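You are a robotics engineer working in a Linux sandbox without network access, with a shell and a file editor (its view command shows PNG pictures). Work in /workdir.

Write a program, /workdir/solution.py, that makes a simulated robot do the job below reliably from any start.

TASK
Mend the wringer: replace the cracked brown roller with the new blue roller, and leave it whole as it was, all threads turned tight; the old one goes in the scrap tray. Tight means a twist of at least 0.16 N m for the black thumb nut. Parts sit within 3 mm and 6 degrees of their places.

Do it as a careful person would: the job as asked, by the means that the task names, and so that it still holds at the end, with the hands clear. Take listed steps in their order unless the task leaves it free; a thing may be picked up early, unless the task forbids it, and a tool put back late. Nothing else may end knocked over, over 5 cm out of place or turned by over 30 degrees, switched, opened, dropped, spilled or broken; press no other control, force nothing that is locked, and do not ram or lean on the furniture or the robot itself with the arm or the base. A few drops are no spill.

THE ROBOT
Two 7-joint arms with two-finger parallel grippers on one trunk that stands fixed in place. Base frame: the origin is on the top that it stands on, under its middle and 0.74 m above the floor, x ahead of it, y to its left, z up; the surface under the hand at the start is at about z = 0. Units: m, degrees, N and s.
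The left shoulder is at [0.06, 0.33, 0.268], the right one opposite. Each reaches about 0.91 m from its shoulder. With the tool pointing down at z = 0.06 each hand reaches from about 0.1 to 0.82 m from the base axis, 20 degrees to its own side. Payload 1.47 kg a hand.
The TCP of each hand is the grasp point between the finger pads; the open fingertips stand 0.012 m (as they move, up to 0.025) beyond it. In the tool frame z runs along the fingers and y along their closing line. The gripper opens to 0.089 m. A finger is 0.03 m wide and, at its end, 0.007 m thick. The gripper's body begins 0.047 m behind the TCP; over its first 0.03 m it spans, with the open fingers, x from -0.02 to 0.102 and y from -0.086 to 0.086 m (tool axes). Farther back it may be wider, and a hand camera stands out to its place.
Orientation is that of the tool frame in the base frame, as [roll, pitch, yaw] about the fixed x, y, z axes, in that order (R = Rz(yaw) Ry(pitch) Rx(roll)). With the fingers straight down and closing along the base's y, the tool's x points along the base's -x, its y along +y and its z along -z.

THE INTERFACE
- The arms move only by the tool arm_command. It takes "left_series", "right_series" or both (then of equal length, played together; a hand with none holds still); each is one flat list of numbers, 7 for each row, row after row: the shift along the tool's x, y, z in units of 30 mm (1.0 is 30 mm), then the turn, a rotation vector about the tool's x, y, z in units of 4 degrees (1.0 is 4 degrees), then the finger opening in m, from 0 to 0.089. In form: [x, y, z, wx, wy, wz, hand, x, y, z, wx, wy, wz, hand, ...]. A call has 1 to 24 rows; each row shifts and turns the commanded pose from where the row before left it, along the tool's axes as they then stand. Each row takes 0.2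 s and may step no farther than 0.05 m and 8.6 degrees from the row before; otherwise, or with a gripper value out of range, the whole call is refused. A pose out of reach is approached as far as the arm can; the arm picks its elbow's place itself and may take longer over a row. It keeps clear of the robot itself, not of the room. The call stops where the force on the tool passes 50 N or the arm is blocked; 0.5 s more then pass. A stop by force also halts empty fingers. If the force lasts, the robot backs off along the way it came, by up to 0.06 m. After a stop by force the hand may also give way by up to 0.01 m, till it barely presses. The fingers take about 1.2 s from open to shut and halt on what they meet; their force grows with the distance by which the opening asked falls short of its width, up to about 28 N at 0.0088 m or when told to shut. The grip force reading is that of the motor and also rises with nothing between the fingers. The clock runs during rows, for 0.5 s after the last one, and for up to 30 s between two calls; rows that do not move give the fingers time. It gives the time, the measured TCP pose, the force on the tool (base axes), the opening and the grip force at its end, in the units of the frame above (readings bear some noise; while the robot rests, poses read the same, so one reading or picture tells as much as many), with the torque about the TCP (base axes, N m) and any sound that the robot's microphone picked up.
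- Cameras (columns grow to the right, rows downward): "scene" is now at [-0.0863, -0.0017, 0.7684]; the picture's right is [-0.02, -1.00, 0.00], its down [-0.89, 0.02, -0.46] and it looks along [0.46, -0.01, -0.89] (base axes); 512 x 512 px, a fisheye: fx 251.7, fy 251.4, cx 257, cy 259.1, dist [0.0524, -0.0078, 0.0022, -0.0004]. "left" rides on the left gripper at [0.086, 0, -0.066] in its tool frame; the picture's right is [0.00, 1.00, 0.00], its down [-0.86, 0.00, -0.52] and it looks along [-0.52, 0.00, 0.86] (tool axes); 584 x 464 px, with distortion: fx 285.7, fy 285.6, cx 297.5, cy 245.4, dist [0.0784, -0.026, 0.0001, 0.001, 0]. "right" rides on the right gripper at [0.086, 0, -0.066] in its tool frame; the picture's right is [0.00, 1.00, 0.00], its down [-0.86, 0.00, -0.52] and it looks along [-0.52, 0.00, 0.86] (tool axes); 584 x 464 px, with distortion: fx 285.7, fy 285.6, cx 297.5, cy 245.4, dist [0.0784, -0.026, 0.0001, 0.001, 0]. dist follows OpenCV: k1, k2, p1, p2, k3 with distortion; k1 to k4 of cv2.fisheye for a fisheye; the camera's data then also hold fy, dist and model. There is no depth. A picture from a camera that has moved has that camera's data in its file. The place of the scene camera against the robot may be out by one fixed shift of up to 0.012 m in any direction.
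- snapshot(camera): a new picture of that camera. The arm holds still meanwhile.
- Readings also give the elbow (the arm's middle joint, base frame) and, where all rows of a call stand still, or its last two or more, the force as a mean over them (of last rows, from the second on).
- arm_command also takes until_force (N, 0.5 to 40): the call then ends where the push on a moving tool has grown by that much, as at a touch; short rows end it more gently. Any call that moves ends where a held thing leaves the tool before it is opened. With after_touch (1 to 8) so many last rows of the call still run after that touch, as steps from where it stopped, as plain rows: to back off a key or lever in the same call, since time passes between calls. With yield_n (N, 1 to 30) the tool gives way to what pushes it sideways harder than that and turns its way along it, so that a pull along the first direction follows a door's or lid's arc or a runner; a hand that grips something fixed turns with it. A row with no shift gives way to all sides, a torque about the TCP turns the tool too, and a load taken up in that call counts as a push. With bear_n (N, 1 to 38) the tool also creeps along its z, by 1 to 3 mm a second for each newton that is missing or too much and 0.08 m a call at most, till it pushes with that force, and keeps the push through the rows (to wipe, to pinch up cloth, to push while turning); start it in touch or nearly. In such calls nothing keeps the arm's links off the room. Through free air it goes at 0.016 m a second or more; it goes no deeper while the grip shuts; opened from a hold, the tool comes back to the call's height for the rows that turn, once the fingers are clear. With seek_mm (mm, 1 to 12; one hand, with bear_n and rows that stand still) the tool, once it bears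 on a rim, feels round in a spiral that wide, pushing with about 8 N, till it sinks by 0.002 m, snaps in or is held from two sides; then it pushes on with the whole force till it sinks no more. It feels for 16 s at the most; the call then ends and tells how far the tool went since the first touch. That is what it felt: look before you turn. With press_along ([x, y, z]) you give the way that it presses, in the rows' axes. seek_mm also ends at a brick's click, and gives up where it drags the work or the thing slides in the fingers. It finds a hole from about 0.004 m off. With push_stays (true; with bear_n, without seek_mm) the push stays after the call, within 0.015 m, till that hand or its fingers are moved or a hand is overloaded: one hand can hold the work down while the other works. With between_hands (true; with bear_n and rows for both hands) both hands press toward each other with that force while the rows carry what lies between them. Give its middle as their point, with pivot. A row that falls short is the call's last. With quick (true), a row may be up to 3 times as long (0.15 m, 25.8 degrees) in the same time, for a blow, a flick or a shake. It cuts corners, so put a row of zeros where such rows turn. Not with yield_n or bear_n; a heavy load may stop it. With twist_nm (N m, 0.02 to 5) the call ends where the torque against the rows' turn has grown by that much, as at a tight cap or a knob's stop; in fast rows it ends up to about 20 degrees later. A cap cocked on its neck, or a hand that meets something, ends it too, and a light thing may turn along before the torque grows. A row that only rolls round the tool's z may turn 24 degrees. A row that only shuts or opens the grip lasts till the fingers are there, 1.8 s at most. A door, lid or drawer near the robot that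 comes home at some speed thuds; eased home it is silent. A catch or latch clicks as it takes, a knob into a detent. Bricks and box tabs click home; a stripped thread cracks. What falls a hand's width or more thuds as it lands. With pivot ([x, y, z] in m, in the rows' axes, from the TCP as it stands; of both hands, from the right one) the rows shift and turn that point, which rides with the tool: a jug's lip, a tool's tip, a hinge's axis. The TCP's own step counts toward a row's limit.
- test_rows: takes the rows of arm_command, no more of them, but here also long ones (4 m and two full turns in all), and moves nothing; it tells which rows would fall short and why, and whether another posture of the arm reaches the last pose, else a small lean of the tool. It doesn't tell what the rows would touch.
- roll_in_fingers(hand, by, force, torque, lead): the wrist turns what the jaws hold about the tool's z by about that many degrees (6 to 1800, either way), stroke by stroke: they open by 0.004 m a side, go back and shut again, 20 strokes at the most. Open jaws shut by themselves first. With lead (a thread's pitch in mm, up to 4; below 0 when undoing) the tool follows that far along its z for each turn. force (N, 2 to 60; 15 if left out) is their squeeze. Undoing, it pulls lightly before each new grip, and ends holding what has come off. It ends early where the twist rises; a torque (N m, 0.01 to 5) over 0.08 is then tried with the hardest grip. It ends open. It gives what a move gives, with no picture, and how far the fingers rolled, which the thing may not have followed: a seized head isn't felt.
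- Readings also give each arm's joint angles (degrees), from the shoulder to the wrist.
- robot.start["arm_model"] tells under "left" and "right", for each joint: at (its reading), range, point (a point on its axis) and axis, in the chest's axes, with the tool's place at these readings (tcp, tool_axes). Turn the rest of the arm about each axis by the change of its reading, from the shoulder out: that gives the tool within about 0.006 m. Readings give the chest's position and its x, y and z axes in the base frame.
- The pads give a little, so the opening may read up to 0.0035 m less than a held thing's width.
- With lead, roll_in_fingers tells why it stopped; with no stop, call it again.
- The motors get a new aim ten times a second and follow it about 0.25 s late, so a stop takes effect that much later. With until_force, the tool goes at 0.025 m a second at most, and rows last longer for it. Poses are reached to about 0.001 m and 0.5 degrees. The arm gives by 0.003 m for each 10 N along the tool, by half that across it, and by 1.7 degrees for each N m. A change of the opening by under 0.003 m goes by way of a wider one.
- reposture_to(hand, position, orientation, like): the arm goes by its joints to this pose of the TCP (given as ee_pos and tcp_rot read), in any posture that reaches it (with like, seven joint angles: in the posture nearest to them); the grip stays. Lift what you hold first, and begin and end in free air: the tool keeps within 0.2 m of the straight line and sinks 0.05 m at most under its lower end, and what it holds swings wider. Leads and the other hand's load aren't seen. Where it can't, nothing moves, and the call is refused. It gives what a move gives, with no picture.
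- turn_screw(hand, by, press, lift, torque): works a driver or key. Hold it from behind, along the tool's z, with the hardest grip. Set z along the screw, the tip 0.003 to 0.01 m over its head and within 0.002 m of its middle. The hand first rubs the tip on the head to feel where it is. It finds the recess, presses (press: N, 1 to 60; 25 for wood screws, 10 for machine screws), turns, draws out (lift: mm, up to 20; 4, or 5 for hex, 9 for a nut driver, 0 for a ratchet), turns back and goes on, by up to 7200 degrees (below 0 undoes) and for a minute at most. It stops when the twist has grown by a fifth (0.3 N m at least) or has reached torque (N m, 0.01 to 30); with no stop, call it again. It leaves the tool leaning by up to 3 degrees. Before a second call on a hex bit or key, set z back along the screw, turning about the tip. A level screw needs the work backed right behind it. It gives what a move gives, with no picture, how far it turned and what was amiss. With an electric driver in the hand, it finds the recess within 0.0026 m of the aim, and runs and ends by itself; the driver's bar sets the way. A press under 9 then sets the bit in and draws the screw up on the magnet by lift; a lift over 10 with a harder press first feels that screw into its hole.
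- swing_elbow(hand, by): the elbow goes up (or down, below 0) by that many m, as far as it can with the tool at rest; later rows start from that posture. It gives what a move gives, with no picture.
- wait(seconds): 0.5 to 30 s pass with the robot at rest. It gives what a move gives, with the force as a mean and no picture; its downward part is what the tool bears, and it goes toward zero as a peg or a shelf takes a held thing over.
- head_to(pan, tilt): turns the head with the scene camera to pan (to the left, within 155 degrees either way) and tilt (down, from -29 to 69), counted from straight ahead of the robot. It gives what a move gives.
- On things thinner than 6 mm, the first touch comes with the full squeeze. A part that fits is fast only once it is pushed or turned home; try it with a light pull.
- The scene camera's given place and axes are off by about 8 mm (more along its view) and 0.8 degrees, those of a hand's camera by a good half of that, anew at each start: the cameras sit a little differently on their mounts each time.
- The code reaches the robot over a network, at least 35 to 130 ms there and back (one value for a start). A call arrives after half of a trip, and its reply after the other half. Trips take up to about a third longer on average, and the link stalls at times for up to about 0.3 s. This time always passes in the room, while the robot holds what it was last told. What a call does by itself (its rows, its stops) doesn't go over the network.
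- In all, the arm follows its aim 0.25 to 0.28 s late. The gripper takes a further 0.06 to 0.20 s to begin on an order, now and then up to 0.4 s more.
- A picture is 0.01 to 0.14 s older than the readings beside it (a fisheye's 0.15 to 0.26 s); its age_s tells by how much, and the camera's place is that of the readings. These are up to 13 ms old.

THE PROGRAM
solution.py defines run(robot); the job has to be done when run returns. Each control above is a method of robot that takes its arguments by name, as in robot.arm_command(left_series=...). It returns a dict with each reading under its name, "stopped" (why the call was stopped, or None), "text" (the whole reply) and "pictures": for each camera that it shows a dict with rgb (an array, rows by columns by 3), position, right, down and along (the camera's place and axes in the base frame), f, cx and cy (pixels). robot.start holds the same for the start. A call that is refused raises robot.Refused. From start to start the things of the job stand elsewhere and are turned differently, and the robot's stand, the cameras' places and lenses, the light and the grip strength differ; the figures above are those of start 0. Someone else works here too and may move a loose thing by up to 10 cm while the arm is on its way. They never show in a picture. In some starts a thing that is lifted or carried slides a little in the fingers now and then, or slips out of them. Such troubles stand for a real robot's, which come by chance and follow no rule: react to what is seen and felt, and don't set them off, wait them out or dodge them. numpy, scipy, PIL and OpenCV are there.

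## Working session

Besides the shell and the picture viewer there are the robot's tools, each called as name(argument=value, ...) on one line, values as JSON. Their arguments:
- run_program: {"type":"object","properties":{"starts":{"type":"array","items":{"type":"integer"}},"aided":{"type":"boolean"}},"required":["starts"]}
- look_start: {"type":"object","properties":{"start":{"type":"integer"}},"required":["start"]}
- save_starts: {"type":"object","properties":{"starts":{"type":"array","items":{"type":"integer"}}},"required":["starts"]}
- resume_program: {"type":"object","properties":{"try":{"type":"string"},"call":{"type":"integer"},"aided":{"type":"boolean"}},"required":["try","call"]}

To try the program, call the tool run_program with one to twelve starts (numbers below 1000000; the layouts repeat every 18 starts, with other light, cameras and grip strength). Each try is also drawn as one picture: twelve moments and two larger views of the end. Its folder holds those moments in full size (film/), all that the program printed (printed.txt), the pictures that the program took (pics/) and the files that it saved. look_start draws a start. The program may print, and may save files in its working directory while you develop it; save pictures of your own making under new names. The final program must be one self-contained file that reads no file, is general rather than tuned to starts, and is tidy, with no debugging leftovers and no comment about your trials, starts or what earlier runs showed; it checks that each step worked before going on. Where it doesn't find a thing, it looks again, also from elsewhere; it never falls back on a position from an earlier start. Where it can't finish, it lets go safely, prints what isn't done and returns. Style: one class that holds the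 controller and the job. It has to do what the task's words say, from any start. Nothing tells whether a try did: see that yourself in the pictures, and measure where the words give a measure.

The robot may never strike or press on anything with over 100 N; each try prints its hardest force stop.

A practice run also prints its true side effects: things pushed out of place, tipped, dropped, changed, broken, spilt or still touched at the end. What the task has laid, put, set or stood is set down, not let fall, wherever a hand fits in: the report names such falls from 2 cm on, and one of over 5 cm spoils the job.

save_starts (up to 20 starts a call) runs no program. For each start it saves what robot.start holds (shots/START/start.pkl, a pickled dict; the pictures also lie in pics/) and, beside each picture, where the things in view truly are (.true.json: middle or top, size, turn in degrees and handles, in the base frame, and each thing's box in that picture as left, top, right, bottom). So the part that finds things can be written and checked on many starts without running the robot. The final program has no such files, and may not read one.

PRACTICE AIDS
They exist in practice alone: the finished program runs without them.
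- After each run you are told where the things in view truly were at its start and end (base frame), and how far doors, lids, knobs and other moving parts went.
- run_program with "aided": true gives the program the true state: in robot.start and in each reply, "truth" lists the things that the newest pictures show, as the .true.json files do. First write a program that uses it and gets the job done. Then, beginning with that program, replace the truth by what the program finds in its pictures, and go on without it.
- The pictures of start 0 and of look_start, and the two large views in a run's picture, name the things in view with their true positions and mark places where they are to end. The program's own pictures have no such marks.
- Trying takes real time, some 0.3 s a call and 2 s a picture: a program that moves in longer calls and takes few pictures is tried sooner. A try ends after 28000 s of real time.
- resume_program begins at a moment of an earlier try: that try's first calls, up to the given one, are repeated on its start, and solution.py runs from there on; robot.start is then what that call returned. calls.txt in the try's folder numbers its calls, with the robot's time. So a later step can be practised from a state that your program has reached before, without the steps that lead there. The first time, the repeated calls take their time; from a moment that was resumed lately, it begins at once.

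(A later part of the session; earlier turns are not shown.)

View /workdir/runs/017_start25/film.png

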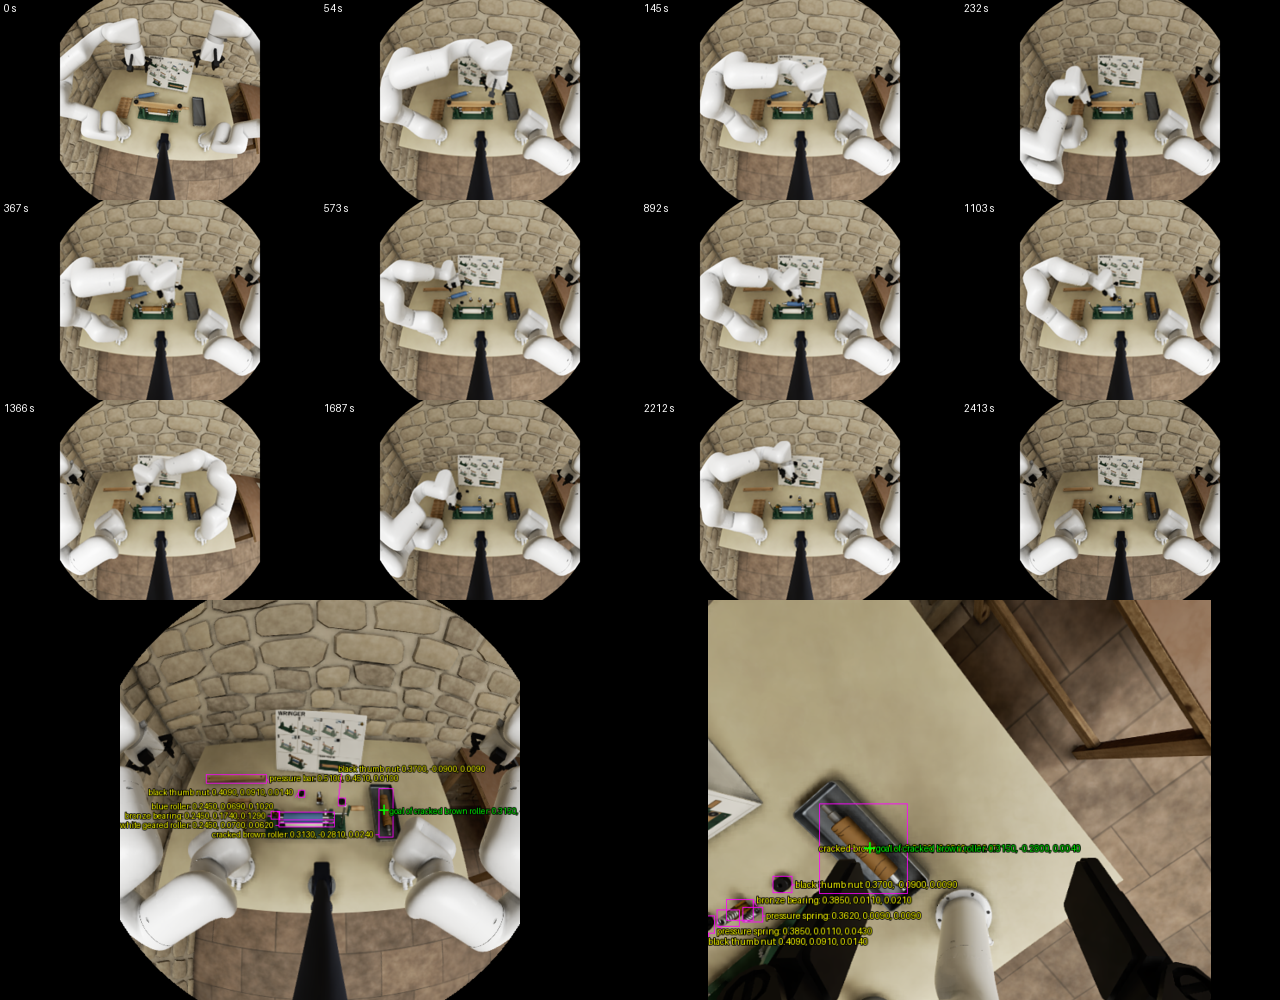

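```bash
cd /workdir && wc -l dev/p1.py dev/p1b.py dev/p2.py dev/p3.py dev/p4.py dev/p5.py && cat dev/p1.py dev/p1b.py dev/p2.py
```

```text
   98 dev/p1.py
  219 dev/p1b.py
  157 dev/p2.py
  171 dev/p3.py
  270 dev/p4.py
  522 dev/p5.py
 1437 total
"""Replaces the cracked roller of a table wringer with the new one."""
import functools
import itertools
import operator
from types import SimpleNamespace

import cv2
import numpy as np
from scipy.ndimage import maximum_filter1d
from scipy.spatial.transform import Rotation

HANDS = ('left', 'right')
OPEN = 0.089
inv, first = np.linalg.inv, operator.itemgetter(0)


def shift(x=0.0, y=0.0, z=0.0):
    pose = np.eye(4)
    pose[:3, 3] = x, y, z
    return pose


def spin(vector):
    pose = np.eye(4)
    pose[:3, :3] = cv2.Rodrigues(np.asarray(vector, float))[0]
    return pose


def turn(axis, degrees):
    return spin(np.radians(degrees) * np.eye(3)['xyz'.index(axis)])


def turn_vector(pose):
    return Rotation.from_matrix(pose[:3, :3]).as_rotvec()


def placed(pose, points):
    return np.asarray(points, float) @ pose[:3, :3].T + pose[:3, 3]


def at_height(pose, z):
    return shift(z=z - pose[2, 3]) @ pose


def gap(a, b):
    """Distance (m) and angle (degrees) between two poses."""
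    return np.linalg.norm(a[:3, 3] - b[:3, 3]), np.degrees(np.linalg.norm(turn_vector(inv(a) @ b)))


def bearing_of(vector):
    return np.degrees(np.arctan2(vector[1], vector[0]))


def wrap(degrees):
    return (degrees + 180) % 360 - 180


def downward(heading=0.0, lean=0.0, roll=0.0):
    """Tool pointing down, its camera toward `heading`; `lean` tips the fingers that way."""
    return turn('z', heading) @ turn('x', 180 + roll) @ turn('y', lean)


def box(xs, ys, zs):
    return np.array(list(itertools.product(xs, ys, zs)), float)


def cylinder(radius, ends, axis='z', sides=32):
    angles = np.arange(sides) * 2 * np.pi / sides
    points = np.array([[radius * np.cos(a), radius * np.sin(a), e] for e in ends for a in angles])
    return np.roll(points, 1, axis=1) if axis == 'x' else points


def lattice(solids, spacing=0.014):
    """Points that fill the solids' bounding boxes."""
    return np.concatenate([
        box(*(np.linspace(low, high, int((high - low) / spacing) + 2) for low, high in zip(s.min(0), s.max(0))))
        for s in solids])


def tip_reach(opening):
    """How far the fingertips stand beyond the TCP."""
    return np.sqrt(0.055 ** 2 - (opening / 2 - 0.009) ** 2) - 0.0299


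def finger_solids(opening):
    tip, inner = tip_reach(opening), opening / 2
    sections = [(0.015, 0.008, tip - 0.02, tip), (0.016, 0.017, tip - 0.044, tip - 0.02),
                (0.02, 0.04, -0.06, tip - 0.044)]
    return [box((-half, half), (side * inner, side * (inner + thick)), (back, front))
            for side in (1, -1) for half, thick, back, front in sections]


@functools.lru_cache
def gripper_points(opening):
    body = [box((-0.04, 0.04), (-0.075, 0.075), (-0.09, -0.047)), box((-0.05, 0.05), (-0.052, 0.052), (-0.3, -0.09)),
            box((0.03, 0.104), (-0.024, 0.024), (-0.1, -0.045))]
    return np.concatenate([lattice(finger_solids(opening), 0.008), lattice(body, 0.02)])


# Sizes of the parts (m). A thing's frame stands under its middle, x along the wringer's axis.
ROD_SPAN, CHEEK_SPAN = 0.15, 0.105
PITCH, THREAD, NUT_GRIP = 0.00125, 0.009, 0.028
RUBBER = np.concatenate([cylinder(0.02, (-0.072, 0.072), 'x'), cylinder(0.018, (-0.074, 0.074), 'x')]) + [0, 0, 0.02]
RODS = [cylinder(0.004, (0.0, 0.2015)) + [x, 0, 0] for x in (-ROD_SPAN, ROD_SPAN)]
CHEEKS = [box((x - 0.007, x + 0.007), (-half, half), (0.0, top))
          for x in (-CHEEK_SPAN, CHEEK_SPAN) for half, top in ((0.042, 0.09), (0.024, 0.128))]
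BASE = [box((-0.168, 0.168), (-0.05, 0.05), (0.0, 0.01)), box((-0.1, 0.1), (-0.02, 0.02), (0.0, 0.08)),
        box((0.07, 0.1), (-0.05, 0.05), (0.0, 0.08))]
CRANK = [box((0.115, 0.165), (-0.05, 0.05), (0.0, 0.085)), box((0.165, 0.24), (-0.05, 0.05), (0.0, 0.14))]
BLOCK = [*(box((0.008 * side, 0.0117 * side), (-0.0115, 0.0115), (0.004, 0.028)) for side in (1, -1)),
         box((-0.008, 0.008), (-0.007, 0.007), (0.0, 0.028)), cylinder(0.004, (0.028, 0.0415), sides=12)]
TRAY = [box((-0.14, 0.14), (-0.055, 0.055), (0.0, 0.004)),
        *(box((-0.14, 0.14), (0.053 * side, 0.055 * side), (0.0, 0.03)) for side in (1, -1)),
        *(box((0.138 * side, 0.14 * side), (-0.055, 0.055), (0.0, 0.03)) for side in (1, -1))]
SPRING = cylinder(0.009, (0.0, 0.03), sides=24)
SPRING_SEAT = shift(z=0.028)

# Where the parts sit in the wringer, whose x points to the crank, and how far above that they enter it.
SEATS = {'near nut': shift(-ROD_SPAN, 0, 0.1865), 'far nut': shift(ROD_SPAN, 0, 0.1865), 'bar': shift(z=0.166),
         'near spring': shift(-CHEEK_SPAN, 0, 0.136), 'far spring': shift(CHEEK_SPAN, 0, 0.136),
         'near bearing': shift(-CHEEK_SPAN, 0, 0.108), 'far bearing': shift(CHEEK_SPAN, 0, 0.108),
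         'old roller': shift(z=0.082), 'new roller': shift(z=0.082)}
ENTRY = {'nut': 0.006, 'bar': 0.0355, 'spring': 0.014, 'bearing': 0.019, 'roller': 0.034}
# Offsets along and across the fingers at which a part is tried where it catches.
SEARCH = 0.001 * np.array([(0, 0), (1.2, 0), (-1.2, 0), (0, 0.9), (0, -0.9), (2.4, 0), (-2.4, 0),
                           (1.2, 0.9), (-1.2, -0.9), (1.2, -0.9), (-1.2, 0.9), (3.6, 0), (-3.6, 0)])

MAP_CORNER, MAP_CELL, MAP_SHAPE = np.array([-0.35, -0.95]), 0.005, (400, 260)
TABLE_MIDDLE = np.array([0.2, 0.0])
LOW, TALL, WALL, HOVER = 0.025, 0.29, 0.6, 0.055
STROKE, TWIST = 300.0, 0.25
TURN_LEANS = (-15.0, 60.0)


def patch(length, width, z, x=0.0):
    return box((x - length / 2, x + length / 2), (-width / 2, width / 2), (z,))


def model(solids, pattern, colour=None, mix=None, **details):
    """What the program knows about a kind of thing in one way of resting.

    solids: its convex pieces; pattern: (colour, flat region, weight) as seen from above; mix: the blend of
    redness, blueness and brightness in which its outline stands out; outlined and hiding: the pieces that make
    this outline and those that may cover it; period: the turn after which it looks the same (0 if round);
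    overhead: the height from which it is looked at.
    For gripping: the height z and width of the grip, the opening beforehand, how far the fingertips may reach
    beyond the grip and that lie off the middle, and the hand's headings, leans and rolls."""
    usual = dict(outlined=solids, hiding=[], period=180, offsets=(0,), headings=(0, 180), leans=(0,), rolls=(0,),
                 overhead=0.08, turns_to=None, loose=False)
    return SimpleNamespace(solids=solids, pattern=pattern, colour=colour, mix=mix, **{**usual, **details})


def toppled(kind, z, turning, **details):
    """The model of a small part that rests another way up, with its grip at height z."""
    upright = vars(MODELS[kind])
    rest = shift(z=z) @ turning @ shift(z=-upright['z'])
    moved = {key: [placed(rest, solid) for solid in upright[key]] for key in ('solids', 'outlined', 'hiding')}
    return SimpleNamespace(**{**upright, **moved, 'z': z, 'rest': rest, 'period': 360, 'turns_to': kind, **details})


def loosely(part):
    """The model of a small part that is just to be fetched out of a corner, however it comes to lie in the fingers."""
    grips = dict(opening=0.052, headings=range(0, 360, 15), leans=(0, -25), depths=(part.z - 0.0075, part.z - 0.012))
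    return SimpleNamespace(**{**vars(part), **grips, 'turns_to': None, 'loose': True})


def spot(colour, size, z, weight):
    return [(colour, patch(size, size, z), weight), (colour, patch(0.065, 0.065, z), -weight)]


ROLLER = dict(solids=[RUBBER, cylinder(0.009, (-0.118, 0.118), 'x') + [0, 0, 0.02]], outlined=[RUBBER], z=0.02,
              width=0.04, opening=0.056, depths=(0.017, 0.008, 0.003), offsets=(0, 0.015, -0.015, 0.03, -0.03),
              leans=(0, 15, 30), rolls=(0, 8, -8, 16, -16, 26, -26), overhead=0.12)
ROUND = dict(period=0, headings=range(0, 360, 15))
MODELS = {
    'wringer': model([*BASE, *CHEEKS, *RODS, *CRANK],
                     [('wood', patch(0.25, 0.024, 0.186), 0.3), ('green', patch(0.32, 0.09, 0.01), 0.3),
                      ('dark', patch(0.02, 0.02, 0.2, ROD_SPAN), 0.2), ('dark', patch(0.02, 0.02, 0.2, -ROD_SPAN), 0.2)]),
    'tray': model(TRAY, [('grey', patch(0.27, 0.1, 0.015), 2.2), ('grey', patch(0.33, 0.16, 0.015), -2.2)],
                  'grey', (0, 2, -0.5), outlined=[np.concatenate(TRAY)], overhead=0.2),
    'new roller': model(pattern=[('blue', patch(0.15, 0.04, 0.02), 1.0)], colour='blue', mix=(-1, 1, 0), **ROLLER),
    'old roller': model(pattern=[('wood', patch(0.15, 0.04, 0.02), 1.6), ('wood', patch(0.21, 0.075, 0.02), -1.6)],
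                        colour='wood', mix=(2, -1, 0), **ROLLER),
    'bar': model([box((-0.168, 0.168), (-0.017, 0.017), (0.0, 0.02))],
                 [('wood', patch(0.336, 0.034, 0.015), 1.7), ('wood', patch(0.36, 0.08, 0.015), -1.7)], 'wood', (3, -1, 0.6),
                 overhead=0.2, z=0.01, width=0.034, opening=0.052, depths=(0.0078, 0.004, 0.0), offsets=(0, 0.025, -0.025),
                 leans=(0, 15, 30)),
    'nut': model([cylinder(0.0152, (0.006, 0.017)), cylinder(0.0095, (0.0, 0.006))], spot('dark', 0.024, 0.012, 1.3),
                 'dark', (0, 2, -0.5), z=0.0115, width=0.0304, opening=0.046, depths=(0.0093,), **ROUND),
    'bearing': model([*BLOCK, placed(SPRING_SEAT, SPRING)],
                     spot('brass', 0.026, 0.016, 1.6) + spot('metal', 0.026, 0.016, 0.6), 'metal', (1, -1.5, 0),
                     outlined=BLOCK, hiding=[placed(SPRING_SEAT, SPRING)],
                     z=0.015, width=0.024, opening=0.036, depths=(0.003,), headings=(90, -90), leans=(32,)),
    'spring': model([SPRING], spot('grey', 0.018, 0.012, 1.6), 'grey', (0, 3.5, -0.3),
                    outlined=[cylinder(0.008, (0.001, 0.029), sides=24)], z=0.015, width=0.018, opening=0.034, depths=(0.003,), **ROUND),
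}
MODELS['lying nut'] = toppled('nut', 0.0152, turn('y', 90))
MODELS['upturned nut'] = toppled('nut', 0.0055, turn('y', 180), turns_to='lying nut', period=0)
MODELS['lying bearing'] = toppled('bearing', 0.012, turn('y', 90))
MODELS['edgewise bearing'] = toppled('bearing', 0.012, turn('y', 90) @ turn('z', 90))
MODELS['lying spring'] = toppled('spring', 0.009, turn('y', 90), period=180)


def kind_of(name):
    return name.split()[-1]


def is_small(name):
    return kind_of(name) in ('nut', 'bearing', 'spring')


def in_wringer(pose):
    return pose[2, 3] > 0.06


def as_held(part, grasp):
    """Tool poses in a part's frame, as (cost, pose), for setting it down with the present grasp."""
    return [(0.0, turn('z', yaw) @ inv(grasp)) for yaw in range(0, 360, 360 if part.period else 30)]


def effort(path):
    """Cost of carrying a part along a way: short and low is best."""
    places = np.array(path)[:, :3, 3]
    return 10 * np.linalg.norm(np.diff(places, axis=0), axis=1) @ (places[1:, 2] + places[:-1, 2]) + 12 * places[:, 2].max()


def holds(part):
    """Ways to hold a part, each as two lists of (cost, tool pose in its frame): for taking it and for setting
    it down. A round part may be set down turned about its axis, and a toppled one is turned up on the way."""
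    def tools(cost, z, headings, lean, rolls, offset, inward):
        back = shift(inward[0], 0, inward[1] - tip_reach(part.width))
        return [(cost + abs(roll) / 60, turn('z', heading) @ shift(offset, 0, z) @ downward(0, lean, roll) @ back)
                for heading in headings for roll in rolls]

    if part.turns_to:
        leans, heights = np.radians(TURN_LEANS), np.array([part.z, MODELS[part.turns_to].z])
        inward = np.linalg.solve(np.transpose([-np.sin(leans), np.cos(leans)]), heights - 0.0025 - 0.015 * abs(np.sin(leans)))
        headings = range(0, 360, part.period or 15), range(0, 360, 30)
        return [[tools(0, z, heading, lean, (0,), 0, inward) for z, heading, lean in zip(heights, headings, TURN_LEANS)]]
    ways = []
    for lean, depth, offset in itertools.product(part.leans, part.depths, part.offsets):
        cost = abs(lean - part.leans[0]) / 60 + (part.depths[0] - depth) / 0.016 + (offset / 0.025) ** 2
        poses = tools(cost, part.z, part.headings, lean, part.rolls, offset, (0, depth))
        ways += [(poses, poses)] if len(poses) > 2 else [([pose], [pose]) for pose in poses]
    return ways


def tones(rgb):
    """Redness, blueness and brightness of each pixel against the table top's."""
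    logs = np.log(cv2.GaussianBlur(rgb.astype(np.float32), (0, 0), 0.9) + 10)
    image = np.dstack([logs[..., 0] - logs[..., 1], logs[..., 2] - logs[..., 1], logs[..., 1]])
    pixels, table = image[::3, ::3].reshape(-1, 3), np.array([0.06, -0.24, 5.1], np.float32)
    for reach in (0.09, 0.06, 0.04):
        near = (np.abs(pixels[:, :2] - table[:2]) < [reach, 1.5 * reach]).all(1) & (pixels[:, 2] > 4.5)
        if near.mean() > 0.03:
            table = np.median(pixels[near], axis=0)
    return image - table


def closed(mask):
    return cv2.morphologyEx(np.uint8(mask), cv2.MORPH_CLOSE, np.ones((5, 5), np.uint8)) > 0


def colour_mask(image, colour):
    red, blue, light = image[..., 0], image[..., 1], image[..., 2]
    redder, bluer = red + 0.13 * light, blue - 0.2 * light
    neutral = (bluer > 0.08) & (blue > 0.02) & (blue < 0.33) & (red > -0.18) & (red < 0.08)
    brass = (red - blue > 0.4) & (blue < -0.15)
    return {
        'table': lambda: (np.abs(redder) < 0.04) & (np.abs(bluer) < 0.06) & (light > -1.0),
        'wood': lambda: (redder > 0.06) & (bluer < -0.02) & (light > -1.0),
        'brass': lambda: brass,
        'steel': lambda: closed(neutral),
        'metal': lambda: closed(brass | neutral),
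        'green': lambda: (red < -0.2) & (blue < 0.2),
        'blue': lambda: (red < -0.25) & (blue > 0.33),
        'grey': lambda: neutral,
        'dark': lambda: neutral & (light < -0.35),
        'white': lambda: neutral & (light > -0.35),
    }[colour]()


def project(view, camera, points):
    """Pixels of points as `camera` sees them; NaN outside the lens's field."""
    x, y, z = np.moveaxis(placed(inv(camera), points), -1, 0)
    k, radius = view['dist'], np.hypot(x, y) + 1e-12
    off_axis = np.arctan2(radius, z)
    if view['model'] == 'fisheye':
        scale = off_axis * np.polyval([*k[3::-1], 1], off_axis ** 2) / radius
        u, v = x * scale, y * scale
    else:
        x, y = (np.tan(np.minimum(off_axis, 1.0)) * value / radius for value in (x, y))
        square = x * x + y * y
        scale = np.polyval([k[4], k[1], k[0], 1], square)
        u = x * scale + 2 * k[2] * x * y + k[3] * (square + 2 * x * x)
        v = y * scale + 2 * k[3] * x * y + k[2] * (square + 2 * y * y)
    pixels = np.stack([view['cx'] + view['f'] * u, view['cy'] + view['fy'] * v], -1)
    return np.where((off_axis < 1.1)[..., None], pixels, np.nan)


def look_up(image, pixels):
    """Image values at an array (rows x columns x 2) of pixels; 0 outside."""
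    pixels = np.nan_to_num(pixels, nan=-9.0).astype(np.float32)
    return cv2.remap(image.astype(np.float32), pixels, None, cv2.INTER_LINEAR)


def fill_hull(image, points, value):
    points = points[np.isfinite(points[:, 0])]
    if len(points) > 2:
        cv2.fillConvexPoly(image, cv2.convexHull(np.round(points * 16).astype(np.int32)), float(value), shift=4)
    return image


def grid(origin, cell, shape, z):
    """Points of a level grid whose columns run along x and rows along y."""
    rows, columns = np.indices(shape)
    return np.dstack([origin[0] + cell * columns, origin[1] + cell * rows, np.full(shape, z)])


class WringerRepair:
    def __init__(self, robot):
        self.robot = robot
        self.state = robot.start
        self.opening = dict.fromkeys(HANDS, OPEN)
        self.mount = {camera: np.eye(4) for camera in HANDS + ('scene',)}
        self.correction = np.eye(4)
        self.calibrated = set()
        self.arms = {hand: self.read_arm(hand) for hand in HANDS}
        self.hands = HANDS
        self.ground = np.full(MAP_SHAPE, LOW, np.float32)
        self.table = np.ones(MAP_SHAPE, bool)
        self.poses = {}
        self.models = {}
        self.seated = set()
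        self.misses = []
        self.held = None

    def part(self, name):
        """The model of a thing as it rests now."""
        return self.models.get(name) or MODELS.get(name) or MODELS[kind_of(name)]

    # ---- kinematics

    def read_arm(self, hand):
        model, chest = self.robot.start['arm_model'][hand], self.robot.start['chest position']
        axes = np.array(model['axis']) / np.linalg.norm(model['axis'], axis=1)[:, None]
        tool = shift(*np.add(model['tcp'], chest))
        tool[:3, :3] = Rotation.from_matrix(np.transpose(model['tool_axes'])).as_matrix()
        return dict(axes=axes, points=np.add(model['point'], chest), at=np.array(model['at']),
                    range=np.array(model['range']), tool=tool, sense=np.sign(axes[0, 2]))

    def forward(self, hand, joints):
        arm, frame, points, axes = self.arms[hand], np.eye(4), [], []
        for axis, point, angle in zip(arm['axes'], arm['points'], np.radians(joints - arm['at'])):
            points.append(placed(frame, point))
            axes.append(frame[:3, :3] @ axis)
            joint = spin(axis * angle)
            joint[:3, 3] = point - joint[:3, :3] @ point
            frame = frame @ joint
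        return frame @ arm['tool'], np.array(points), np.array(axes)

    def solve(self, hand, pose):
        """Joint angles of the elbow-up posture for a tool pose, or None."""
        arm, wrist = self.arms[hand], pose[:3, 3] - 0.25 * pose[:3, 2]
        if np.linalg.norm(wrist - arm['points'][1]) > 0.74:
            return None
        azimuth = self.azimuth(hand, wrist)
        roll = wrap(azimuth - bearing_of(pose[:3, 1]) - 90)
        joints = np.array([arm['sense'] * azimuth, -10, 0, 120, 0, 70, arm['sense'] * roll])
        lowest, highest = (arm['range'] + [3, -3]).T
        for step in range(30):
            tool, points, axes = self.forward(hand, joints)
            error = np.r_[pose[:3, 3] - tool[:3, 3], 0.3 * turn_vector(pose @ inv(tool))]
            if np.linalg.norm(error) < 3e-4:
                return joints
            jacobian = np.vstack([np.cross(axes, tool[:3, 3] - points).T, 0.3 * axes.T])
            if step < 15:
                jacobian[:, 2] = 0
            else:
                jacobian[:, (joints <= lowest) | (joints >= highest)] = 0
            change = jacobian.T @ np.linalg.solve(jacobian @ jacobian.T + 1e-4 * np.eye(6), error)
            joints = joints + np.degrees(change) * min(1, 0.4 / np.abs(change).max())
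            joints[6] = wrap(joints[6])
            joints = np.clip(joints, lowest, highest)
        return None

    def shoulder(self, hand):
        return self.arms[hand]['points'][0, :2]

    def azimuth(self, hand, point):
        return bearing_of(point[:2] - self.shoulder(hand))

    def heading(self, hand, pose):
        """Where the hand's camera points, counted from the arm's azimuth."""
        return wrap(bearing_of(pose[:3, 1]) + 90 - self.azimuth(hand, pose[:3, 3]))

    def around_shoulder(self, hand, azimuth, radius, z, lean):
        return shift(*self.shoulder(hand), z) @ turn('z', azimuth) @ shift(radius) @ downward(0, lean)

    def lookout(self, hand, outward=40, radius=0.28):
        """A high pose, at an azimuth counted from straight ahead toward the hand's own side."""
        return self.around_shoulder(hand, outward * np.sign(self.shoulder(hand)[1]), radius, 0.42, 20)

    # ---- motion

    def tool(self, hand):
        pose = shift(*self.state[hand + '_ee_pos'])
        pose[:3, :3] = Rotation.from_euler('xyz', self.state[hand + '_tcp_rot'], degrees=True).as_matrix()
        return pose

    def width(self, hand):
        return self.state[hand + '_grip_width']

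    def joints(self, hand):
        return np.array(self.state[hand + '_joint angles'])

    def rows(self, hand, poses, step, angle):
        rows, start = [], self.tool(hand)
        for pose in poses:
            distance, degrees = gap(start, pose)
            count = max(1, int(np.ceil(max(distance / step, degrees / angle))))
            change = inv(start) @ pose
            rotation = turn_vector(change) / count
            for i in range(count):
                along = placed(spin(-rotation * i), change[:3, 3] / count)
                rows.append([*along / 0.03, *np.degrees(rotation) / 4, self.opening[hand]])
            start = pose
        return rows

    def send(self, hand, rows, **options):
        """Plays rows; returns why they were stopped, or None."""
        for i in range(0, len(rows), 24):
            series = {hand + '_series': np.ravel(rows[i:i + 24]).tolist()}
            self.state = self.robot.arm_command(**series, **options)
            if self.state['stopped']:
                return self.state['stopped']
        return None

    def move(self, hand, *poses, step=0.03, angle=7.0, **options):
        return self.send(hand, self.rows(hand, poses, step, angle), **options)

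    def steadied(self, hand, pose):
        """The pose with the hand's present tilt where that is near enough, as small tilts jog the arm."""
        here = self.tool(hand)
        change = turn_vector(inv(here) @ pose)
        if np.degrees(np.linalg.norm(change[:2])) < 0.7:
            change[:2] = 0
        return shift(*(pose - here)[:3, 3]) @ here @ spin(change)

    def settle(self, hand, pose, tolerance=0.0006):
        for _ in range(4):
            aim = self.steadied(hand, pose)
            distance, degrees = gap(self.tool(hand), aim)
            if distance < tolerance and degrees < 0.3:
                break
            self.move(hand, aim)
        return gap(self.tool(hand), pose)[0] < 0.003

    def grip(self, hand, opening):
        self.opening[hand] = opening
        self.send(hand, [[0, 0, 0, 0, 0, 0, opening]])

    def swing(self, hand, pose):
        """Takes an empty hand to a high pose by its joints, in the elbow-up posture."""
        joints = self.solve(hand, pose)
        if joints is None:
            return False
        angles = Rotation.from_matrix(pose[:3, :3]).as_euler('xyz', degrees=True)
        try:
            self.state = self.robot.reposture_to(hand=hand, position=pose[:3, 3].tolist(),
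                                                 orientation=angles.tolist(), like=joints.tolist())
        except self.robot.Refused:
            return False
        return gap(self.tool(hand), pose)[0] < 0.01
```

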